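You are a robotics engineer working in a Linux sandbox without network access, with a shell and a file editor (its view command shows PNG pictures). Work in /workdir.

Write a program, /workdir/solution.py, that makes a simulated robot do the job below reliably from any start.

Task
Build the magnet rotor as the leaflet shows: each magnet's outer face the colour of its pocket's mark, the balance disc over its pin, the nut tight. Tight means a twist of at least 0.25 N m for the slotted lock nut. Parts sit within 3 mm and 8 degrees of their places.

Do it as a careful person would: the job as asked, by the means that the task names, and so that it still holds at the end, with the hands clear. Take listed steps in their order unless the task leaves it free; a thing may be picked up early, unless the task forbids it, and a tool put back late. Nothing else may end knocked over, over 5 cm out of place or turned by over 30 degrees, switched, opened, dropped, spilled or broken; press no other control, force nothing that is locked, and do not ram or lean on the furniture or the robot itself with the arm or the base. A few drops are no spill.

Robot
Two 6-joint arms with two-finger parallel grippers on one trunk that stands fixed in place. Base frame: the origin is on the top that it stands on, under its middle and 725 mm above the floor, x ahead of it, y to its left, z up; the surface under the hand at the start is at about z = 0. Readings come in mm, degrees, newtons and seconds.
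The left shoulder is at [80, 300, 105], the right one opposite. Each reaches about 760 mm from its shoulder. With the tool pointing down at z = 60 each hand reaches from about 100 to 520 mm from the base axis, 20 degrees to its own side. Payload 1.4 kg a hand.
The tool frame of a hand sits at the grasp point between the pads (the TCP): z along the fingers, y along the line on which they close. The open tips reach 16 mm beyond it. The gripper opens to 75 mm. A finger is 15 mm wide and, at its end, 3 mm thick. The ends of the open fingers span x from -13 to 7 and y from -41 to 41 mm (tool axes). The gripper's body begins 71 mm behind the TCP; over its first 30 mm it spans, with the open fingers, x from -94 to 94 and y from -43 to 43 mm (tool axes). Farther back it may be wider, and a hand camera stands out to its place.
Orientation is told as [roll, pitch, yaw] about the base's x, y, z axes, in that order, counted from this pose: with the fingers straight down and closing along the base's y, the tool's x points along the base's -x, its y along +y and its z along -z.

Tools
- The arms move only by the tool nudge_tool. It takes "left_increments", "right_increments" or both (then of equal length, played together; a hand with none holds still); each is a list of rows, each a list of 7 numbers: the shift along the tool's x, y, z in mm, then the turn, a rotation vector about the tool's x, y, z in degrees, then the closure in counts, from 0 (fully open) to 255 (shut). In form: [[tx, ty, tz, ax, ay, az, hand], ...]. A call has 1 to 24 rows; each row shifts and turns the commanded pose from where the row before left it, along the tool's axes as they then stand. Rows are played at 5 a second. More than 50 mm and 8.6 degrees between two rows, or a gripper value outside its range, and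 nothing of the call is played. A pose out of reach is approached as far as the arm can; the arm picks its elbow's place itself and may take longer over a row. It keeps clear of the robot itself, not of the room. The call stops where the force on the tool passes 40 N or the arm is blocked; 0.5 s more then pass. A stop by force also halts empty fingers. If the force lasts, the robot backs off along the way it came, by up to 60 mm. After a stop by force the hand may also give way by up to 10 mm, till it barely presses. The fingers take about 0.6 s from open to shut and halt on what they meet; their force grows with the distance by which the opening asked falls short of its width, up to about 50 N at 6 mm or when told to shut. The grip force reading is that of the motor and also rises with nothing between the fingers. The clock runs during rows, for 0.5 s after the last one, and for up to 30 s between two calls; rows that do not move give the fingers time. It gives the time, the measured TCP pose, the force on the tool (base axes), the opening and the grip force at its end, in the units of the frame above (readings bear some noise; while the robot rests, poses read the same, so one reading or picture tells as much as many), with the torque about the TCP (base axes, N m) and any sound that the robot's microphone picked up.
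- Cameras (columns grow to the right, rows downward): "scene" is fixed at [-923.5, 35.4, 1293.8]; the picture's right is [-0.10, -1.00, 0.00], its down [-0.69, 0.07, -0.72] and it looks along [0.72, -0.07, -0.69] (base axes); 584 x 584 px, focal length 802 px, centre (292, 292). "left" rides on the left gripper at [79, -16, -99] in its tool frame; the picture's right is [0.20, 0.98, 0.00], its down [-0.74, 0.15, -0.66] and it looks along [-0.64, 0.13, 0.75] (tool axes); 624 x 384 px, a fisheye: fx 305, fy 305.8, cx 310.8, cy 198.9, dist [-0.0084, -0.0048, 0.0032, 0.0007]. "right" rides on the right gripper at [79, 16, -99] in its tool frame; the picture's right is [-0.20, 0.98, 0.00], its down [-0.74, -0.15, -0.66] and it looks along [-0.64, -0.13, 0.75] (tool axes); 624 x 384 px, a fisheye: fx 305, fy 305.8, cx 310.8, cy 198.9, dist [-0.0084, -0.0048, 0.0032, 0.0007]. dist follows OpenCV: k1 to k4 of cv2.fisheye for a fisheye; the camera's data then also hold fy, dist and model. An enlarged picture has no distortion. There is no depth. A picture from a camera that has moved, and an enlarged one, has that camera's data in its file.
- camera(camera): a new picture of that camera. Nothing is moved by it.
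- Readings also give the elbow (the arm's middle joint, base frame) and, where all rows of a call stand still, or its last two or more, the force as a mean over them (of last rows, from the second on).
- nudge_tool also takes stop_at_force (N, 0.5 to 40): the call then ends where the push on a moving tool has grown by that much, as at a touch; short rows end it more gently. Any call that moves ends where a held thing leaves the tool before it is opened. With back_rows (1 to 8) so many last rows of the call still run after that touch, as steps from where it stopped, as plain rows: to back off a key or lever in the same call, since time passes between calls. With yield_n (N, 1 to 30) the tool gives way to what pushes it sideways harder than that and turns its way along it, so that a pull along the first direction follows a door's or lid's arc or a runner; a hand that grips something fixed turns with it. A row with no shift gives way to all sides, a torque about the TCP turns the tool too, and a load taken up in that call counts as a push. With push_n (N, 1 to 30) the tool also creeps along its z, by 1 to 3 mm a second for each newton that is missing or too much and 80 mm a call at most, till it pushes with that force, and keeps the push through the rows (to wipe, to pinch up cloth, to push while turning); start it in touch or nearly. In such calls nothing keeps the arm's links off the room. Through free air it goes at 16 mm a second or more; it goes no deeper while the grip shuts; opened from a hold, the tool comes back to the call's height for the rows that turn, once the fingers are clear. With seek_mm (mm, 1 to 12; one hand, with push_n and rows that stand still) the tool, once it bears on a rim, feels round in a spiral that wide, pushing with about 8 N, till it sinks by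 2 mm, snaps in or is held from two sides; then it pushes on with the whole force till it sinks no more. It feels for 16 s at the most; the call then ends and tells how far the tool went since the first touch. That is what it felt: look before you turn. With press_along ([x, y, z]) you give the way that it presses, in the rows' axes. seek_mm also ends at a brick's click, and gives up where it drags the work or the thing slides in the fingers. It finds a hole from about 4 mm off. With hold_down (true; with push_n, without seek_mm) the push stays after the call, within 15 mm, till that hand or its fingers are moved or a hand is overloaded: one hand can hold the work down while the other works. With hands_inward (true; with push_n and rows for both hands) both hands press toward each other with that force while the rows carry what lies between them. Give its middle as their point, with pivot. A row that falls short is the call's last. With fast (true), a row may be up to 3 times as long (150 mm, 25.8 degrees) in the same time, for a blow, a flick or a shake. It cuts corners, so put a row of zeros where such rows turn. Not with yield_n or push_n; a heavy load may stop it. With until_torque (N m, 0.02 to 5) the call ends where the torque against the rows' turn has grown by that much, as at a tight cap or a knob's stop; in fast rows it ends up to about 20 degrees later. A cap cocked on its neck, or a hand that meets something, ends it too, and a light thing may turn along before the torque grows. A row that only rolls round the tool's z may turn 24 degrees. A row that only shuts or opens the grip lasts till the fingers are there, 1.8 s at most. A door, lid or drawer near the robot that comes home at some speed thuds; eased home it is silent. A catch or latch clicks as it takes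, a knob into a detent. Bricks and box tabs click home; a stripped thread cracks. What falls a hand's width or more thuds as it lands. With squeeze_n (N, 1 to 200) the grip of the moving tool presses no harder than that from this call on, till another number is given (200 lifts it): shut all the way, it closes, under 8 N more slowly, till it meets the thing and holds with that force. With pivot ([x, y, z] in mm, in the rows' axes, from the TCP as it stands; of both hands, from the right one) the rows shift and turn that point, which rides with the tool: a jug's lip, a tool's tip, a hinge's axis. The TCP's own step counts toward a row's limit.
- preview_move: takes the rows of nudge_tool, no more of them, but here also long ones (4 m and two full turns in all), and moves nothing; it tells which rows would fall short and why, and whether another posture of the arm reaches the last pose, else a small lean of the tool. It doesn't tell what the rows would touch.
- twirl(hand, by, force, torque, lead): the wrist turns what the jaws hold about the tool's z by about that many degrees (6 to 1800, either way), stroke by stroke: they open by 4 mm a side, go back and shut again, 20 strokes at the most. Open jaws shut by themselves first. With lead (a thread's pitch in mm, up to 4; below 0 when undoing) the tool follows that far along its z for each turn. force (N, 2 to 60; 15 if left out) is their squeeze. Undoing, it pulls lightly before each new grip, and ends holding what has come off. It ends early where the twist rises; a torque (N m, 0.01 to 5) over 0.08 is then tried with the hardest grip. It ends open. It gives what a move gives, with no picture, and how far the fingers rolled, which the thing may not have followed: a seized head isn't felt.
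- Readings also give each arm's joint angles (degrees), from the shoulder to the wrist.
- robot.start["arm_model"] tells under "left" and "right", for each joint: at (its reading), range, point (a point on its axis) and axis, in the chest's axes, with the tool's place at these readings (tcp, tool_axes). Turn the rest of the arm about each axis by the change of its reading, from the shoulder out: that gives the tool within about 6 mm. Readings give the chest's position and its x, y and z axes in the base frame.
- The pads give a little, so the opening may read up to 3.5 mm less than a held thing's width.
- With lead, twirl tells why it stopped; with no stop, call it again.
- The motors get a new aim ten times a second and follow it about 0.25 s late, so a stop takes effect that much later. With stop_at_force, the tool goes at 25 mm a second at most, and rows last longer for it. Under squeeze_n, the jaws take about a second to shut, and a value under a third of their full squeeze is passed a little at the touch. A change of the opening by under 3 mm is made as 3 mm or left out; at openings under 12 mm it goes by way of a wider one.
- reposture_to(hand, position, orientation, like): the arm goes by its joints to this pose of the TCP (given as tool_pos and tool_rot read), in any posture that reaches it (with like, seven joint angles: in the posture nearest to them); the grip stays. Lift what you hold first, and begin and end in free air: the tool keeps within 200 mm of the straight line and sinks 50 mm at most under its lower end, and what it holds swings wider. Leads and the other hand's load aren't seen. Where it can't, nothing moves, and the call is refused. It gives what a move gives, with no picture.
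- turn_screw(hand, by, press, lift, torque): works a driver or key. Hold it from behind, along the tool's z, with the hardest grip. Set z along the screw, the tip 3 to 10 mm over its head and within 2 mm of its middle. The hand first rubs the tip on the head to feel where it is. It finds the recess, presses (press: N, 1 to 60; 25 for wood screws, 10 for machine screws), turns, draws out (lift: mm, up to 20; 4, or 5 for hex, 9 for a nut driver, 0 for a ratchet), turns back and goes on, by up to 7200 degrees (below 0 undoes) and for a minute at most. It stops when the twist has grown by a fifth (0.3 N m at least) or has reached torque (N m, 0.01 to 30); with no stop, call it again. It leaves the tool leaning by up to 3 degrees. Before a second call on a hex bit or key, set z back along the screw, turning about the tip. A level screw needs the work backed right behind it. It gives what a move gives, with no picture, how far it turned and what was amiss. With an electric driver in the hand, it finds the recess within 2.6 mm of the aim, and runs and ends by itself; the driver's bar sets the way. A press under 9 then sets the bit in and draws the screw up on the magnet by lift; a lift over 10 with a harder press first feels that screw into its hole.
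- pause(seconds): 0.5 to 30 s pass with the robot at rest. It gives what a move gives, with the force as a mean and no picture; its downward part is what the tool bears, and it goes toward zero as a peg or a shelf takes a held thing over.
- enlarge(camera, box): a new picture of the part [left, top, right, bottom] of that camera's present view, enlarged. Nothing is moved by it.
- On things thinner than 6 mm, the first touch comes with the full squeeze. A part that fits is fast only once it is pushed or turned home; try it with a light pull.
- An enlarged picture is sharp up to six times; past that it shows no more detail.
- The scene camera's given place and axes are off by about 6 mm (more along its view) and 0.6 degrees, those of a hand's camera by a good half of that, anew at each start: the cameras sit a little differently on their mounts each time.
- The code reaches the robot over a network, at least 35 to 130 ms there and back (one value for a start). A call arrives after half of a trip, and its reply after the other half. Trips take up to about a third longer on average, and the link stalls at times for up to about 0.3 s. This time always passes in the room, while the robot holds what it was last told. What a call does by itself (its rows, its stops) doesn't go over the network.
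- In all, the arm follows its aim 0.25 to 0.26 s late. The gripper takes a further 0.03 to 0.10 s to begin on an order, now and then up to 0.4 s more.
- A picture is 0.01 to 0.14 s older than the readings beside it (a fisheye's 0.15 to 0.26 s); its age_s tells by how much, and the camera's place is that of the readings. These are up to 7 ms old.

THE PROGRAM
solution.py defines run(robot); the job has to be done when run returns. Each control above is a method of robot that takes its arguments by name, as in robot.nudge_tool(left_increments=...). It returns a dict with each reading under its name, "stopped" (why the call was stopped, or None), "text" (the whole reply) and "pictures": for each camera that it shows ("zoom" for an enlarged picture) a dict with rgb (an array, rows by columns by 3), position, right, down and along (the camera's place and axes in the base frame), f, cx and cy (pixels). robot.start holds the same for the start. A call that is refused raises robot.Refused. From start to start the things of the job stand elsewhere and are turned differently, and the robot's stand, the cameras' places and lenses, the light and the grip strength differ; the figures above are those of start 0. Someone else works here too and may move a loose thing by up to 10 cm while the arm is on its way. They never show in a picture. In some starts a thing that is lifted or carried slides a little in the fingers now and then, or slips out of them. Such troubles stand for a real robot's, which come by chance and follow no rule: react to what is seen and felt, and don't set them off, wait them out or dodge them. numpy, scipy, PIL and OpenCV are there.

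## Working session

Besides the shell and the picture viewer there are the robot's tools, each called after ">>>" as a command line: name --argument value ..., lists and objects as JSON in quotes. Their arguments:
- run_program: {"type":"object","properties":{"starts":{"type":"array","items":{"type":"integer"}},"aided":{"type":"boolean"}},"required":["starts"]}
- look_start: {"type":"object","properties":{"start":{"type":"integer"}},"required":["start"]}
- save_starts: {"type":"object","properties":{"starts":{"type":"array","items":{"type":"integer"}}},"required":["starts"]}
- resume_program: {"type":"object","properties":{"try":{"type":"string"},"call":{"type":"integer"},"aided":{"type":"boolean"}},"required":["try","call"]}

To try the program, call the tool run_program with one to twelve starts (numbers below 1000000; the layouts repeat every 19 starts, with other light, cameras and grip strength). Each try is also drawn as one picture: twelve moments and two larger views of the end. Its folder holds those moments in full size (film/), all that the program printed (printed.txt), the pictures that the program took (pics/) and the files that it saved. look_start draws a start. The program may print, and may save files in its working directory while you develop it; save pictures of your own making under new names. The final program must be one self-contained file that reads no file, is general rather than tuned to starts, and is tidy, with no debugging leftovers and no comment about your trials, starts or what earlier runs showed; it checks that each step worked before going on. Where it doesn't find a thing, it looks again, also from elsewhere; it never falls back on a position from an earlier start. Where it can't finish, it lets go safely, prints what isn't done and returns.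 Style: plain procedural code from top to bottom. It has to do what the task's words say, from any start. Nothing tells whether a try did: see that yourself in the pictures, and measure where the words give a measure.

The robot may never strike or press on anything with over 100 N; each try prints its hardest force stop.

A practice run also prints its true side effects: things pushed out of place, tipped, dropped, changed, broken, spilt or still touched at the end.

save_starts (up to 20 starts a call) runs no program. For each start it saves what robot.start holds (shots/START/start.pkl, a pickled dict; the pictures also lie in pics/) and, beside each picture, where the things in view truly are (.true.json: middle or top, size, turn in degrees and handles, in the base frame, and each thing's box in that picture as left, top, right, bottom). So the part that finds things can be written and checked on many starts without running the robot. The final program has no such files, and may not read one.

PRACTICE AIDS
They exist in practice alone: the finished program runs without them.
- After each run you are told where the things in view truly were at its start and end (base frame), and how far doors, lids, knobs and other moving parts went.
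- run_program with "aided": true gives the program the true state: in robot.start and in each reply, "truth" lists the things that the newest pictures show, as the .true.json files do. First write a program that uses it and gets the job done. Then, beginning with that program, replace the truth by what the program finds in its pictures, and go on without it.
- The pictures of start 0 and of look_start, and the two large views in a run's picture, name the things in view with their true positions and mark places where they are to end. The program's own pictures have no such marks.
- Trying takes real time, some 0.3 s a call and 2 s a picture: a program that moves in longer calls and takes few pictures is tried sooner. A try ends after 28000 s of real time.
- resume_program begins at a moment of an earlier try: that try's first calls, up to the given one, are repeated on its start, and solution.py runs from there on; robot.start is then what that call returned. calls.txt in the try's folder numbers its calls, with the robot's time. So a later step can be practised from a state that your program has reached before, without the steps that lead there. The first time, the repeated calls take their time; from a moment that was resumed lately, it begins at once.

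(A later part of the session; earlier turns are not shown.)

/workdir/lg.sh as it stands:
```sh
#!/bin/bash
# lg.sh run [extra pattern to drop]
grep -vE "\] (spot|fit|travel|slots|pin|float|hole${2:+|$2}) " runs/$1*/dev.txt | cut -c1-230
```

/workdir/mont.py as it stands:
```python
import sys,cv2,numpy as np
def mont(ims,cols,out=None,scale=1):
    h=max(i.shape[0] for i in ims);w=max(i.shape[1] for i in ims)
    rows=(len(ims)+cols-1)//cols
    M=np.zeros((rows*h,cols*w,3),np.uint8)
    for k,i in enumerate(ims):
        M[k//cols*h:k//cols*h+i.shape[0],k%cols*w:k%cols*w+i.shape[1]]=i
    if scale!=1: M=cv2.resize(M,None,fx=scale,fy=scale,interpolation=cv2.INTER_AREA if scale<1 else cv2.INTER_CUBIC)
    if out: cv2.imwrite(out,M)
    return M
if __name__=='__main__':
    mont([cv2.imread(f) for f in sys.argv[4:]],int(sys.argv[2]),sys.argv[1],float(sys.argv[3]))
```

```bash
cd /workdir; grep -E "\] pin " runs/021_start3/dev.txt | cut -c1-400 | sed 's/np.float64//g' | tail -9; ./lg.sh 021_start3 'identify|line up|enter|grip' | sed -n '/pairs/,$p' | cut -c1-190 | head -150
```

```text
[67 125] pin {0: [(0.16666666666666666)], 90: [(0.15789473684210525)], 180: [(0.0)], 270: [(0.5833333333333334)]}
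[69 128] pin {0: [(0.16666666666666666), (0.25)], 90: [(0.15789473684210525), (0.5789473684210527)], 180: [(0.0), (0.0)], 270: [(0.5833333333333334), (0.5)]}
[71 131] pin {0: [(0.16666666666666666), (0.25)], 90: [(0.15789473684210525), (0.5789473684210527), (0.3888888888888889)], 180: [(0.0), (0.0), (0.027777777777777776)], 270: [(0.5833333333333334), (0.5), (0.3611111111111111)]}
[73 134] pin {0: [(0.16666666666666666), (0.25)], 90: [(0.15789473684210525), (0.5789473684210527), (0.3888888888888889), (0.0)], 180: [(0.0), (0.0), (0.027777777777777776), (0.0)], 270: [(0.5833333333333334), (0.5), (0.3611111111111111), (0.4722222222222222)]
[75 139] pin {0: [(0.16666666666666666), (0.25), (0.0)], 90: [(0.15789473684210525), (0.5789473684210527), (0.3888888888888889), (0.0)], 180: [(0.0), (0.0), (0.027777777777777776), (0.0), (0.0)], 270: [(0.5833333333333334), (0.5), (0.3611111111111111
[77 142] pin {0: [(0.16666666666666666), (0.25), (0.0), (0.4722222222222222)], 90: [(0.15789473684210525), (0.5789473684210527), (0.3888888888888889), (0.0), (0.34210526315789475)], 180: [(0.0), (0.0), (0.027777777777777776), (0.0), (0.0), (0.0)], 27
[79 145] pin {0: [(0.22727272727272727)], 90: [(0.1388888888888889)], 180: [(0.0)], 270: [(0.5833333333333334)]}
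[81 148] pin {0: [(0.22727272727272727), (0.19444444444444445)], 90: [(0.1388888888888889), (0.47368421052631576)], 180: [(0.0), (0.0)], 270: [(0.5833333333333334), (0.5)]}
[83 152] pin {0: [(0.22727272727272727), (0.19444444444444445)], 90: [(0.1388888888888889), (0.47368421052631576), (0.3055555555555556)], 180: [(0.0), (0.0), (0.05555555555555555)], 270: [(0.5833333333333334), (0.5), (0.3888888888888889)]}
[83 152] pairs [(0, 3, 43), (1, 7, 0), (2, 5, 48), (3, 2, 45), (4, 1, 45), (5, 4, 71), (6, 0, 30), (7, 6, 69)]
[83 152] fetch 23.69 26.50 21.47
[83 152] pick magnet left [496.3  57.7   8.6] lean 30 width 8.00
[125 206]   seen [ -0.    0.9 -10.8   0.4  -0.1  -0. ] [([306.0, -20.0, 111.0], -180.0, 1, [89.0, 134.0])]
[126 208] deep 4 [-0.8  0.7  0.4  0.3  0.1  0.2]
[130 213] pockets [0.0, 0.0, 0.0, 0.0, 1.0, 0.0, 0.0, 0.0]
[130 213] released [([306.0, -20.0, 76.0], 179.0, 0, [54.0, 99.0])]
[130 213] pairs [(0, 3, 43), (1, 7, 0), (2, 5, 48), (3, 2, 45), (4, 1, 45), (5, 6, 30), (6, 0, 30)]
[130 213] fetch 31.00 25.00 25.00
[130 213] pick magnet right [128.6  29.7   4.5] lean 20 width 26.00
[156 254]   seen [ -0.4  -0.1 -13.9   0.2   0.4   0.1] [([350.0, 24.0, 108.0], 90.0, 1, [86.0, 130.0])]
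[157 256] deep 2 [-0.6 -0.5 -0.7  0.3  0.5  0.1]
[161 260] pockets [0.0, 0.0, None, 0.0, 1.0, 0.0, 0.0, 0.0]
[161 260] released [([350.0, 24.0, 76.0], 90.0, 0, [54.0, 99.0])]
[161 260] SETBACK the magnet is not in its pocket
[162 262] pairs [(0, 2, 43), (1, 7, 1), (2, 5, 50), (3, 1, 44), (4, 6, 32), (5, 0, 32), (6, 3, 47)]
[162 262] fetch 23.50 25.00 21.47
[162 262] pick magnet left [525.2 112.4   4.5] lean 35 width 8.00
[166 271] SETBACK the magnet lies otherwise than thought
[167 275] pairs [(0, 3, 43), (1, 5, 49), (2, 1, 48), (4, 6, 74), (5, 0, 49), (6, 2, 49), (7, 7, 47)]
[167 275] fetch 26.51 26.50 20.50
[167 275] pick magnet left [482.2 117.    6.5] lean 35 width 8.00
[170 278] SETBACK the magnet is not where it was
[171 282] pairs [(0, 3, 47), (1, 5, 51), (2, 1, 50), (3, 0, 32), (4, 6, 52), (5, 2, 51), (6, 7, 46)]
[171 282] fetch 31.00 26.50 26.50
[171 282] pick magnet right [174.8  31.3   4.5] lean 15 width 26.00
[182 306] slid? 0.47 [ 0.4 -0.   0.1  0.   0.2 -0. ] 0.96 [ 2.9  0.   1.   0.  -0.5 -0. ]
[212 337]   seen [  0.3  -0.4 -13.8  -0.4  -0.    0. ] [([350.0, -64.0, 107.0], -90.0, 1, [85.0, 130.0])]
[213 339] deep 6 [ 0.6  0.2 -2.9 -0.2 -0.3  0.1]
[217 343] pockets [0.0, 0.0, None, None, 1.0, 0.0, 1.0, 0.0]
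[217 343] released [([350.0, -64.0, 76.0], -90.0, 0, [54.0, 99.0])]
[217 343] pairs [(0, 3, 40), (1, 5, 48), (2, 1, 43), (3, 0, 30), (4, 7, 43), (5, 2, 43)]
[217 343] fetch 26.50 25.00 23.50
[217 343] pick magnet left [481.6 119.1   4.5] lean 25 width 26.00
[230 369] slid? 0.33 [-0.2 -0.  -0.   0.  -0.2 -0. ] 0.50 [ 5.3  0.  -3.5  0.  -6.8 -0. ]
[230 369] SETBACK the magnet sits badly in the fingers
[233 374] slid? 0.35 [-0.2 -0.  -0.   0.  -0.2 -0. ] 0.57 [ 4.  -0.  -2.   0.  -5.8 -0. ]
[237 383] put down [ 1.2  2.   2.1  0.3 -0.5  0.1] [([331.0, 118.0, 22.0], 92.0, 4, [0.0, 45.0])]
[240 388] pairs [(0, 3, 40), (1, 5, 50), (2, 1, 44), (3, 2, 32), (4, 7, 44), (5, 0, 74)]
[240 388] fetch 31.00 25.00 21.47
[240 388] pick magnet left [333.6 116.8   0. ] lean 30 width 8.00
[282 441]   seen [ -0.3   1.4 -17.3   0.8   0.5  -0.1] [([394.0, -20.0, 104.0], 0.0, 1, [82.0, 127.0])]
[283 443] deep 0 [-0.1  1.3 -4.   0.4  0.4  0.2]
[287 447] pockets [1.0, 0.0, 1.0, 0.0, 1.0, 0.0, None, 0.0]
[287 447] released [([394.0, -20.0, 76.0], 0.0, 0, [54.0, 99.0])]
[287 447] pairs [(0, 3, 40), (1, 5, 48), (2, 1, 43), (4, 7, 43)]
[287 447] fetch 31.00 28.00 28.00
[287 447] pick magnet right [169.9 -33.1   4.5] lean 10 width 26.00
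[318 494]   seen [ -0.9  -0.2 -12.9   0.    0.2   0.1] [([319.0, -51.0, 108.0], 45.0, 0, [86.0, 130.0])]
[319 496] deep 5 [-0.6  0.2 -0.9  0.   0.3  0.2]
[323 500] pockets [1.0, None, None, 0.0, 1.0, 1.0, 1.0, None]
[323 500] released [([319.0, -51.0, 76.0], 45.0, 0, [54.0, 99.0])]
[323 500] pairs [(0, 3, 40), (1, 1, 43), (3, 7, 43)]
[323 500] fetch 31.00 25.00 23.55
[323 500] pick magnet right [121.9 -30.    4.5] lean 20 width 26.00
[352 543] slid? 0.55 [ 0.3  0.   0.1 -0.   0.   0. ] 0.33 [-13.1   0.   10.   -0.   21.2   0. ]
[352 543]   seen [  0.9  -0.1 -13.5  -0.   -0.7  -0. ] [([381.0, 11.0, 108.0], -135.0, 1, [86.0, 130.0])]
[353 546] deep 1 [ 1.  -0.6 -3.1  0.1 -0.6 -0. ]
[357 550] pockets [1.0, None, 1.0, 0.0, 1.0, 1.0, 1.0, 0.0]
[357 550] released [([381.0, 11.0, 76.0], -134.0, 0, [54.0, 99.0])]
[357 550] SETBACK the magnet is not in its pocket
[358 552] pairs [(0, 3, 40), (1, 1, 32), (2, 7, 44)]
[358 552] fetch 25.00 23.50 23.50
[358 552] pick magnet left [524.9 134.1   4.5] lean 30 width 26.00
[375 581] slid? 0.36 [-0.5 -0.  -0.1  0.  -0.2 -0. ] 0.67 [ 1.  -0.  -1.7  0.  -3.5 -0. ]
[385 593] slid? 0.50 [ 0.  0.  0. -0. -0.  0.] 0.33 [ -5.9   0.    8.   -0.  -23.7   0. ]
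[385 593] SETBACK the magnet sits badly in the fingers
[391 607] put down [ 0.4 -0.6 -1.2 -0.4 -0.1  0.1] [([368.0, 121.0, 23.0], 92.0, 3, [0.0, 45.0])]
[394 611] pairs [(0, 3, 45), (1, 1, 30), (2, 7, 76)]
[394 611] fetch 31.00 23.50 23.50
[394 611] pick magnet left [372.7 116.2   0. ] lean 30 width 26.00
[409 634] slid? 0.05 [-0.1 -0.  -0.   0.  -0.  -0. ] 0.42 [ 6.6 -0.  -1.7  0.  -6.5  0. ]
[409 634] SETBACK the magnet sits badly in the fingers
[412 641] slid? 0.03 [-0. -0.  0.  0. -0. -0.] 0.73 [-0.2 -0.   6.2  0.  -0.1 -0. ]
[416 650] put down [-1.9  0.5  2.7 -0.   1.1 -0. ] [([341.0, -165.0, 22.0], 136.0, 0, [0.0, 45.0])]
[419 655] pairs [(0, 3, 49), (1, 7, 31), (2, 1, 82)]
[419 655] fetch 31.00 25.00 25.00
[419 655] pick magnet right [ 337.5 -174.6    0. ] lean 25 width 26.00
[435 685] slid? 0.42 [-0.1  0.   0.  -0.  -0.1  0. ] 0.93 [ 1.9  0.   4.  -0.  -0.9  0. ]
[456 706]   seen [-2.4  0.5 -1.1  0.   1.3  0.1] [([381.0, 11.0, 76.0], -134.0, 0, [54.0, 99.0])]
[479 728]   seen [-2.  -0.7 -1.1 -0.1  1.5  0. ] [([381.0, 11.0, 76.0], -134.0, 0, [54.0, 99.0])]
[511 760]   seen [-1.   0.5 -1.1  0.1  1.5 -0. ] [([381.0, 11.0, 76.0], -134.0, 0, [54.0, 99.0])]
[531 780]   seen [-0.6  0.2 -1.1 -0.   1.5  0.1] [([381.0, 11.0, 76.0], -134.0, 0, [54.0, 99.0])]
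[560 809]   seen [-1.   0.2 -1.1  0.1  1.4  0. ] [([381.0, 11.0, 76.0], -134.0, 0, [54.0, 99.0])]
[581 830]   seen [ 0.   0.1 -1.1  0.1  1.3 -0.1] [([381.0, 11.0, 76.0], -135.0, 0, [54.0, 99.0])]
[607 855]   seen [ 0.1 -1.3 -1.1  0.1  1.5  0. ] [([381.0, 11.0, 76.0], -135.0, 0, [54.0, 99.0])]
[634 882]   seen [-2.4 -0.  -1.1  0.2  1.3  0.1] [([381.0, 11.0, 76.0], -135.0, 0, [54.0, 99.0])]
[635 884] SETBACK the magnet does not go in
[642 897] put down [-3.7  0.1  1.2  0.2  1.2 -0.2] [([371.0, 124.0, 22.0], -134.0, 0, [0.0, 45.0])]
[645 902] pairs [(0, 3, 51), (1, 7, 37), (2, 1, 84)]
[645 902] fetch 31.00 25.00 23.50
[645 902] pick magnet right [376.1 118.5   0. ] lean 25 width 26.00
[659 920] slid? 0.22 [-0.2 -0.  -0.1  0.  -0.  -0. ] 0.69 [ 2.  -0.  -5.6  0.  -2.6 -0. ]
[668 931] slid? 0.41 [-0.  -0.   0.   0.  -0.1 -0. ] 0.63 [ -1.4  -0.   -0.1   0.  -22.2  -0. ]
[668 931] SETBACK the magnet sits badly in the fingers
[672 941] slid? 0.36 [-0. -0. -0.  0.  0. -0.] 0.31 [ 5.6 -0.   5.5  0.  10.2 -0. ]
[674 946] put down [ 1.4 -1.6 -4.  -0.4 -0.4 -0.2] [([485.0, -83.0, 22.0], 91.0, 24, [0.0, 44.0])]
[677 951] pairs [(0, 3, 49), (1, 1, 36), (2, 7, 70)]
[677 951] fetch 29.50 23.50 19.51
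[677 951] pick magnet right [481.4 -98.4   0. ] lean 15 width 8.00
[680 956] SETBACK the magnet is not where it was
[685 961] pairs [(0, 3, 48), (1, 1, 47), (2, 7, 31)]
[685 961] fetch 20.50 26.50 20.50
[685 961] pick magnet left [548.2  73.6   4.5] lean 40 width 26.00
[719 1012]   seen [ 0.8 -0.  -0.7 -0.1 -0.9  0. ] [([320.0, 10.0, 121.0], -45.0, 1, [98.0, 143.0])]
[732 1026]   seen [ -1.2   0.1 -11.4  -0.    0.3   0.1] [([319.0, 12.0, 110.0], -45.0, 0, [88.0, 132.0])]
[733 1029] deep 3 [-1.  -0.4 -0.9  0.1  0.3 -0.1]
[737 1033] pockets [0.21, 1.0, 1.0, 1.0, 1.0, 1.0, 0.93, None]
[737 1033] released [([319.0, 11.0, 76.0], -45.0, 0, [54.0, 99.0])]
[737 1033] pairs [(0, 7, 30)]
[737 1033] fetch 0.00 23.50 0.00
[737 1033] SETBACK no arm can handle the magnet where it is
[738 1060] pairs [(1, 7, 32)]
[738 1060] fetch 26.08 23.50 0.00
[738 1060] stage [372. 116.   0.] [0. 0. 1.] 13.13
[738 1060] pick magnet left [ 475.5 -133.3   14. ] lean -45 width 26.00
[754 1119] put down [-3.6 -3.5 -0.9 -0.9  1.8 -0.1] [([374.0, 123.0, 23.0], 91.0, 177, [0.0, 45.0])]
[757 1124] fetch 31.00 23.50 23.50
[757 1124] pick magnet left [375.7 110.6   0. ] lean 25 width 26.00
[772 1152] slid? 0.47 [ 0.5 -0.   0.2  0.   0.3 -0. ] 0.70 [ 2.6 -0.  -1.   0.  -2.4 -0. ]
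[784 1165] slid? 0.59 [-0.1  0.  -0.  -0.   0.   0. ] 0.35 [ -2.3   0.    3.7  -0.  -25.4   0. ]
[790 1172] slid? 0.56 [-0.  0. -0. -0.  0.  0.] 0.36 [ -6.2   0.    8.5  -0.  -23.7  -0. ]
[790 1172]   seen [-1.2 -0.1  1.5  0.   1.5 -0.1] [([384.0, -53.0, 121.0], 135.0, 178, [99.0, 144.0])]
[792 1174] slid? 0.56 [-0.  0. -0. -0.  0.  0.] 0.36 [ -2.3   0.    3.7  -0.  -24.9  -0. ]
[810 1191] slid? 0.59 [-0.  0. -0. -0.  0.  0.] 0.39 [ -2.2   0.    3.6  -0.  -24.3   0. ]
[818 1200] slid? 0.24 [-0.  0. -0. -0. -0.  0.] 0.00 [ 8.4  0.   8.1 -0.   9.   0. ]
[818 1200]   seen [  1.9   0.4 -11.8   0.1  -0.6  -0.2] [([382.0, -52.0, 108.0], 135.0, 176, [86.0, 131.0])]
[819 1203] deep 7 [ 1.8  0.3  6.5  0.   0.  -0.2]
[823 1207] pockets [1.0, 1.0, 1.0, 1.0, 1.0, 1.0, 1.0, None]
[823 1207] released [([381.0, -51.0, 76.0], 135.0, 180, [54.0, 99.0])]
[823 1207] SETBACK the magnet is not in its pocket
[824 1209] pairs [(0, 7, 33)]
[824 1209] fetch 0.00 23.50 0.00
[824 1209] SETBACK no arm can handle the magnet where it is
[824 1209] pairs [(0, 7, 30)]
[824 1209] fetch 0.00 23.50 0.00
[824 1209] SETBACK no arm can handle the magnet where it is
[824 1209] pairs [(0, 7, 38)]
[824 1209] fetch 0.00 23.50 0.00
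[824 1209] SETBACK no arm can handle the magnet where it is
[824 1209] pairs [(0, 7, 41)]
[824 1209] fetch 0.00 23.50 0.00
[824 1209] SETBACK no arm can handle the magnet where it is
[824 1209] pairs [(0, 7, 47)]
[824 1209] fetch 0.00 23.50 0.00
[824 1209] SETBACK no arm can handle the magnet where it is
[824 1209] pairs [(0, 7, 37)]
[824 1209] fetch 0.00 23.50 0.00
[824 1209] SETBACK no arm can handle the magnet where it is
```

```bash
cd /workdir; sed -n '1,/pairs/p' runs/021_start3/dev.txt | grep -vE '\] (travel|pin) ' | cut -c1-200 | sed 's/np.float64//g' | head -120
```

```text
[6 11] fit 1 q 0.98 n 56 [ 0.7  0.4  1.2  0.  -0.  -0. ]
[8 14] fit 2 q 0.96 n 56 [-0.1  0.2  1.2  0.  -0.  -0. ]
[10 18] spot magnet holder [444. 140.   0.] 0.42
[11 18] fit 3 q 0.62 n 121 [-1.2 -3.4 -6.9  1.2  4.9 -0.4]
[11 18] fit 4 q 0.50 n 121 [ -7.2  -5.1 -10.1   0.9   0.4  -0.9]
[11 18] identify magnet holder 0.62 [446.6 139.1  -6.9] [-0.1  0.   1. ] []
[11 18] spot magnet holder [444. 140.   0.] 0.42
[12 18] fit 5 q 0.49 n 119 [ 0.1 -1.5 -1.5  4.4 -3.1 -0.1]
[12 18] fit 6 q 0.65 n 121 [-1.   3.9 -3.9  1.7 -0.9 -0.5]
[12 18] identify magnet holder 0.65 [445.8 139.8  -5.6] [ 0.1 -0.   1. ] []
[12 18] slots [(0.5882352941176471), (-0.6470588235294118), (0.5588235294117647), (0.6764705882352942)]
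[14 25] spot rotor core [356.  12.   0.] 0.44
[15 25] fit 7 q 0.32 n 265 [  2.6  -8.8 -10.4   0.1   0.2  -0.6]
[15 25] identify rotor core 0.32 [361.    7.9  88.6] [-0.  0.  1.] [([350.0, -20.0, 84.0], 180.0, 0, [16.0, 151.0])]
[15 25] spot magnet holder [524. 128.   0.] 0.44
[15 25] spot magnet holder [372. -40.   0.] 0.18
[16 25] fit 8 q 0.16 n 121 [-0.5  3.5 -4.2  0.5 -0.8  0.8]
[16 25] fit 9 q 0.12 n 121 [ 1.8 -1.2 -0.3  0.  -0.6  0.1]
[16 25] identify magnet holder 0 [382.2 -75.9  -4.2] [0. 0. 1.] []
[16 25] spot balance disc [ 688. -108.    0.] 0.28
[17 25] fit 10 q 0.85 n 193 [ 20.6 -20.7 -24.    3.2  -1.1  -0. ]
[17 25] identify balance disc 0.85 [ 708.6 -126.6  -24. ] [0.  0.1 1. ] [([694.0, -142.0, 9.0], 165.0, 0, [0.0, 18.0])]
[17 25] hole 0.11 0.04 253.00
[19 32] spot rotor core [372. -20.   0.] 0.41
[20 32] fit 11 q 0.94 n 259 [-1.8  3.4  4.3  0.4 -1.8 -1.3]
[20 32] identify rotor core 0.94 [367.8 -16.6 103.3] [0. 0. 1.] [([350.0, -20.0, 84.0], 180.0, 0, [16.0, 151.0])]
[20 32] pockets [0.0, 0.0, 0.0, 0.0, 0.0, 0.0, 0.0, 0.0]
[20 32] spot magnet holder [520. 104.   0.] 0.44
[20 32] spot lock nut [ 160. -160.    0.] 0.20
[21 32] fit 12 q 0.94 n 140 [ 0.1 -2.7 -2.2 -1.  -0.4  0. ]
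[21 32] identify lock nut 0.94 [ 160.1 -162.7   -2.2] [ 0. -0.  1.] [([155.0, -166.0, 7.0], -18.0, 0, [0.0, 13.0])]
[24 42] spot magnet holder [540.  92.   0.] 0.49
[24 42] spot magnet holder [160. -16.   0.] 0.03
[25 42] fit 13 q 0.73 n 101 [ -5.  -15.3 -20.9  -1.2   2.3  -4. ]
[25 42] fit 14 q 0.53 n 99 [-2.2  1.2 -3.9  0.3 -0.9 -0.2]
[25 42] identify magnet holder 0 [561.4  99.1 -20.9] [-0. -0.  1.] [([148.0, -1.0, 10.0], 176.0, 0, [0.0, 19.0])]
[26 42] fit 15 q 1.00 n 67 [-1.5 -1.8  9.1  1.2  2.3  0.5]
[26 42] fit 16 q 0.61 n 73 [-0.5  0.5 -0.1  0.2  0.   0. ]
[26 42] identify magnet holder 1.00 [164.4  -8.9   9.1] [-0.  0.  1.] [([148.0, -1.0, 10.0], 176.0, 0, [0.0, 19.0])]
[26 42] slots [None, (1.0), (1.0), (-1.0)]
[27 42] fit 17 q 0.94 n 272 [-0.8 -0.4 -1.4 -0.1 -0.4 -0.5]
[30 49] fit 18 q 0.92 n 272 [ 1.6 -3.4 -5.3  0.6 -0.   0.1]
[34 59] fit 19 q 0.93 n 272 [-0.7 -1.   6.  -0.8 -2.3 -0.6]
[37 62] fit 20 q 0.96 n 272 [-1.6  1.2  2.8  0.6  0.   0.1]
[41 72] fit 21 q 0.93 n 250 [ 1.2  2.4 -1.3 -0.1  0.4 -0.2]
[45 77] fit 22 q 0.95 n 265 [ 1.9  0.2 -2.4 -0.3  0.4 -0.3]
[47 80] leaflet [ 436. -380.    0.] 186 1.00
[51 91] fit 23 q 0.54 n 253 [ 0.4 -1.  -0.2 -0.1 -0.3  0. ]
[51 91] spot magnet [592. 120.   0.] 0.31
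[51 91] spot magnet [532.  32.   0.] 0.31
[51 91] spot magnet [632.  32.   0.] 0.29
[52 91] fit 24 q 0.19 n 151 [ 0.8  1.3  3.7 -2.2 -2.1  4.3]
[52 91] identify magnet 0.19 [561.7 136.   14.3] [0.1 1.  0. ] [([524.0, 146.0, 27.0], -158.0, 0, [5.0, 50.0])]
[53 91] fit 25 q 0.65 n 153 [ 16.3 -18.4   8.6  -0.6  -0.1   2.4]
[53 91] identify magnet 0.65 [496.3  57.7   8.6] [ 0. -0.  1.] [([503.0, 69.0, 27.0], -158.0, 0, [5.0, 50.0])]
[56 100] fit 26 q 0.54 n 247 [ 0.2  1.3  0.8 -0.3 -0.4  0.4]
[56 100] spot magnet [632.  32.   0.] 0.43
[56 100] spot magnet [ 360. -264.    0.] 0.35
[56 100] spot magnet [592. 120.   0.] 0.32
[57 100] fit 27 q 0.37 n 153 [-10.1  -4.8   7.7  -0.9   2.1  -7.7]
[57 100] identify magnet 0.37 [619.5  14.6  17.8] [ 0.1 -1.  -0. ] [([548.0, 87.0, 27.0], 22.0, 0, [5.0, 50.0])]
[58 100] fit 28 q 0.77 n 35 [-0.2 -2.4  0.8  3.7  4.5 -2. ]
[58 100] identify magnet 0.77 [ 374.4 -303.4   10.6] [-0.   1.  -0.1] [([169.0, -34.0, 27.0], 176.0, 0, [5.0, 50.0])]
[61 109] fit 29 q 0.55 n 232 [ 0.1 -0.8  0.3 -0.2 -0.5  0.8]
[61 109] pockets [0.0, 0.0, 0.21, 0.43, 0.0, 0.0, 0.0, None]
[61 109] spot magnet [632.  32.   0.] 0.41
[61 109] spot magnet [600. 120.   0.] 0.31
[61 109] spot magnet [496. 116.   0.] 0.29
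[62 109] fit 30 q 0.37 n 153 [-9.  -4.3  6.4 -0.6  1.5 -7.5]
[62 109] identify magnet 0.37 [621.1  19.8  17.3] [ 0.1 -1.  -0. ] [([548.0, 87.0, 27.0], 22.0, 0, [5.0, 50.0])]
[63 109] fit 31 q 0.26 n 151 [ 0.9 -3.1  0.2 -0.7 -2.   5.2]
[63 109] identify magnet 0.26 [560.2 140.7   9.9] [0.1 1.  0. ] [([524.0, 146.0, 27.0], -158.0, 0, [5.0, 50.0])]
[64 109] fit 32 q 0.69 n 153 [ 13.2 -10.1   6.5  -0.    0.6   1.5]
[64 109] identify magnet 0.69 [482.2 117.    6.5] [-0. -0.  1.] [([479.0, 129.0, 27.0], -158.0, 0, [5.0, 50.0])]
[67 125] fit 33 q 0.94 n 253 [-2.2 -1.6  2.7  0.4 -0.3 -0.4]
[69 128] fit 34 q 0.88 n 281 [ 0.8 -0.3  0.5  0.3 -0.3 -0.4]
[71 131] fit 35 q 0.86 n 261 [-0.8  0.1  0.8  0.1  0.   0. ]
[73 134] fit 36 q 0.93 n 273 [-1.1 -0.1  1.1 -0.1  0.1 -0.1]
[75 139] fit 37 q 0.93 n 279 [-0.4 -0.5  0.1  0.5 -0.1  0.3]
[77 142] fit 38 q 0.84 n 276 [-0.2  0.8  0.3  0.1 -0.1 -0.1]
[77 142] SETBACK the pin does not show
[79 145] fit 39 q 0.96 n 253 [ 0.5  0.7 -0.1  0.3  0.   0.1]
[81 148] fit 40 q 0.88 n 281 [ 0.3  1.1 -0.5  0.2 -0.2 -0.1]
[83 152] fit 41 q 0.87 n 261 [-1.1  0.1  0.9  0.  -0.   0.1]
[83 152] pairs [(0, 3, 43), (1, 7, 0), (2, 5, 48), (3, 2, 45), (4, 1, 45), (5, 4, 71), (6, 0, 30), (7, 6, 69)]
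```

```bash
cd /workdir; R=runs/021_start3; python mont.py tmp/m.png 4 0.6 $R/fit003.jpg $R/fit004.jpg $R/fit005.jpg $R/fit006.jpg $R/fit013.jpg $R/fit023.jpg $R/fit029.jpg $R/fit033.jpg; grep -n "slid" -B1 $R/dev.txt | grep fit | head -12 | cut -c1-80
```

```text
216-[182 306] fit 70 q 0.96 n 87 [-2.1  0.   3.   0.  -0.5 -0. ]
251-[230 369] fit 83 q 0.50 n 92 [-0.2  0.   0.5  0.   2.2 -0. ]
258-[233 374] fit 86 q 0.57 n 90 [-0.6 -0.  -0.   0.   3.2 -0. ]
354-[352 543] fit 117 q 0.33 n 25 [ 0.3  0.   0.5 -0.   0.2  0. ]
379-[375 581] fit 122 q 0.67 n 87 [-0.8 -0.   2.4  0.   2.5 -0. ]
387-[385 593] fit 125 q 0.33 n 42 [ 0.1  0.   0.1 -0.   0.3  0. ]
407-[409 634] fit 130 q 0.42 n 89 [ 0.1 -0.   0.2  0.   2.5  0. ]
414-[412 641] fit 133 q 0.73 n 93 [-0.6 -0.   1.2  0.   2.9 -0. ]
433-[435 685] fit 136 q 0.93 n 92 [-1.5  0.   3.  -0.   2.1  0. ]
588-[659 920] fit 217 q 0.69 n 87 [ 2.4 -0.  -2.7  0.   0.4 -0. ]
595-[668 931] fit 220 q 0.63 n 43 [ 0.1 -0.   0.2  0.  -1.2 -0. ]
602-[672 941] fit 223 q 0.31 n 100 [ 1.  -0.  -1.6  0.  -1.8 -0. ]
```

View /workdir/tmp/m.png

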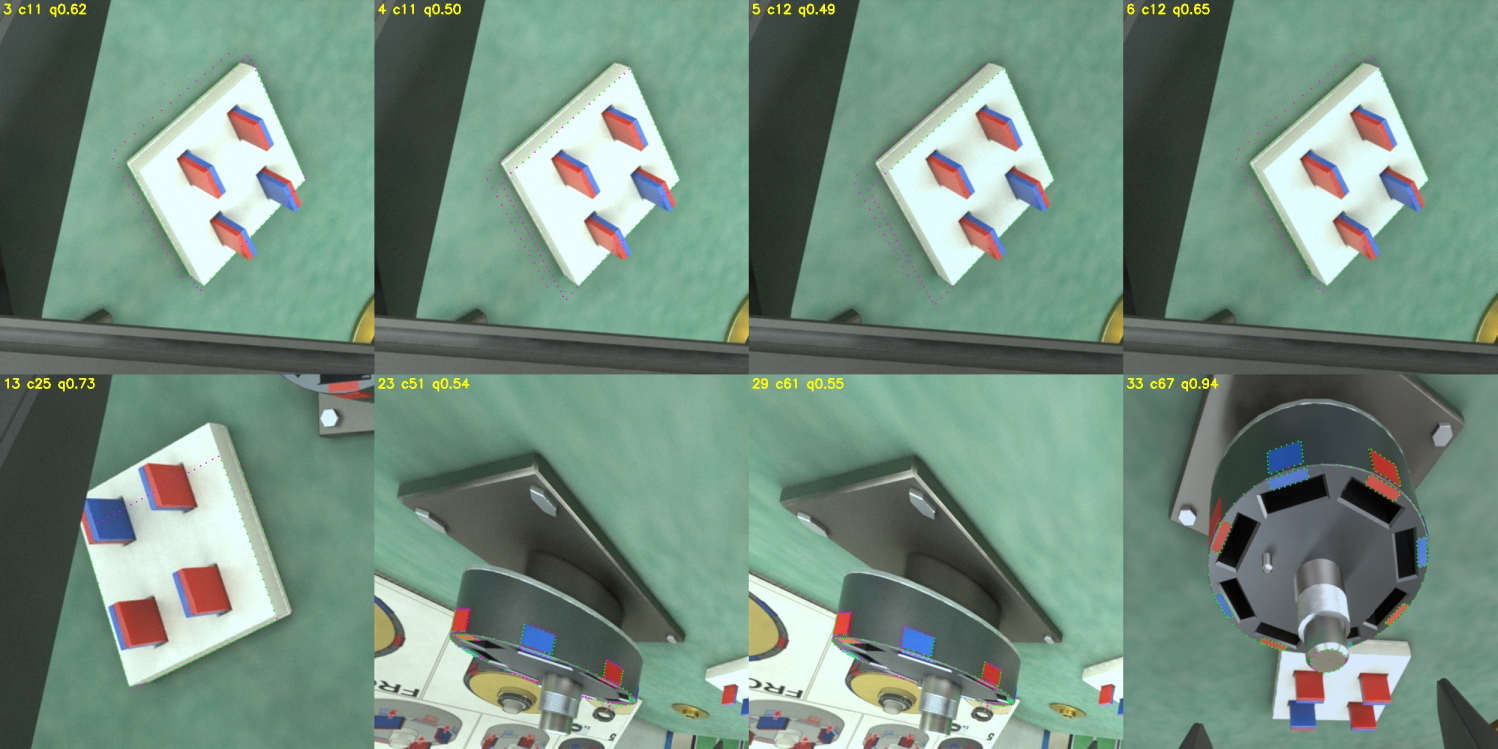

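```bash
cd /workdir; R=runs/021_start3; python mont.py tmp/m.png 4 0.6 $R/fit082.jpg $R/fit083.jpg $R/fit086.jpg $R/fit122.jpg $R/fit124.jpg $R/fit129.jpg $R/fit133.jpg $R/fit219.jpg; grep -vE '\] (spot|slots|pin|hole) ' $R/dev.txt | sed -n '/^\[217 343\] pick/,/^\[240 388\]/p' | cut -c1-200
```

```text
[217 343] pick magnet left [481.6 119.1   4.5] lean 25 width 26.00
[218 349] travel right [  0. -25.  75.  84.   0.   0.] [-1.7 -1.3  1.3  0.7 -0.5 -0.7] [ 2.3  0.9 -1.2  0.2  0.  -1.2]
[219 353] travel left [-24.6  32.8  69.6  61.4  15.9  38.3] [-0.3  2.1 -0.6 -1.6  0.8  1.1] [-2.1 -5.8 -0.5  2.3 -0.1  3.3]
[220 353] fit 81 q 0.91 n 179 [-0.4 -0.7  0.9 -0.3  0.7  0.3]
[221 355] float [ 2.5  0.4  1.3 -0.   0.1 -0. ] [ 1.1  2.  -7.9  4.4  0.1 -2. ] [0 0 1 1 1 1]
[226 361] grip [-0.2 -0.9  0.7  0.1 -0.2 -0.3] width 25.10
[227 363] float [ 2.7  1.9  2.8 -0.6  0.4  0.1] [-0.1 -2.7 -3.1 -2.3 -1.5 -1.7] [0 1 1 1 0 0]
[228 364] float [-0.7 -0.3  0.1 -0.1 -0.2 -0.2] [ 0.2 -0.5  1.   0.5 -1.8 -1.5] [0 0 0 0 0 0]
[229 369] travel left [-38.8  22.5  66.6  76.1 -21.  -53.2] [ 0.4  2.3 -1.4 -0.3 -1.  -2.2] [-2.1 -3.8 -3.  -1.  -0.1  3.3]
[230 369] fit 82 q 0.33 n 85 [-0.2 -0.  -0.   0.  -0.2 -0. ]
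[230 369] fit 83 q 0.50 n 92 [-0.2  0.   0.5  0.   2.2 -0. ]
[230 369] slid? 0.33 [-0.2 -0.  -0.   0.  -0.2 -0. ] 0.50 [ 5.3  0.  -3.5  0.  -6.8 -0. ]
[230 369] fit 84 q 0.92 n 242 [ 0.7 -1.8 -2.6  0.3  0.4 -0.3]
[230 369] line up [-1.7  0.7 32.  -0.7  0.8  0.4] [ 0.  0.  0.  0. -0.  0.] [([349.0, 20.0, 153.0], 91.0, 2, [130.0, 175.0])]
[230 369] SETBACK the magnet sits badly in the fingers
[232 374] travel left [-27.1   6.9 107.6  54.6 -23.6 -64.1] [ 1.9  1.5  0.4 -0.9 -1.1 -0.8] [-2.1  1.1 -3.9 -1.  -0.1  0.2]
[233 374] fit 85 q 0.35 n 85 [-0.2 -0.  -0.   0.  -0.2 -0. ]
[233 374] fit 86 q 0.57 n 90 [-0.6 -0.  -0.   0.   3.2 -0. ]
[233 374] slid? 0.35 [-0.2 -0.  -0.   0.  -0.2 -0. ] 0.57 [ 4.  -0.  -2.   0.  -5.8 -0. ]
[234 377] float [-1.5  2.4 -0.8 -0.7 -0.2  0.5] [ 0.9  1.9  0.   5.4 -2.4  2.6] [1 1 0 1 1 1]
[235 378] float [-0.5 -2.3  2.1  0.8 -0.1 -0.2] [ 0.8 -3.9  0.7 -3.1  5.7 -0.5] [0 0 0 0 0 0]
[236 379] float [-0.2 -0.6  1.   0.4  0.1 -0.3] [ 0.5 -3.7  2.7 -2.8  1.1 -2.1] [0 0 0 0 0 0]
[237 383] put down [ 1.2  2.   2.1  0.3 -0.5  0.1] [([331.0, 118.0, 22.0], 92.0, 4, [0.0, 45.0])]
[240 388] pairs [(0, 3, 40), (1, 5, 50), (2, 1, 44), (3, 2, 32), (4, 7, 44), (5, 0, 74)]
```

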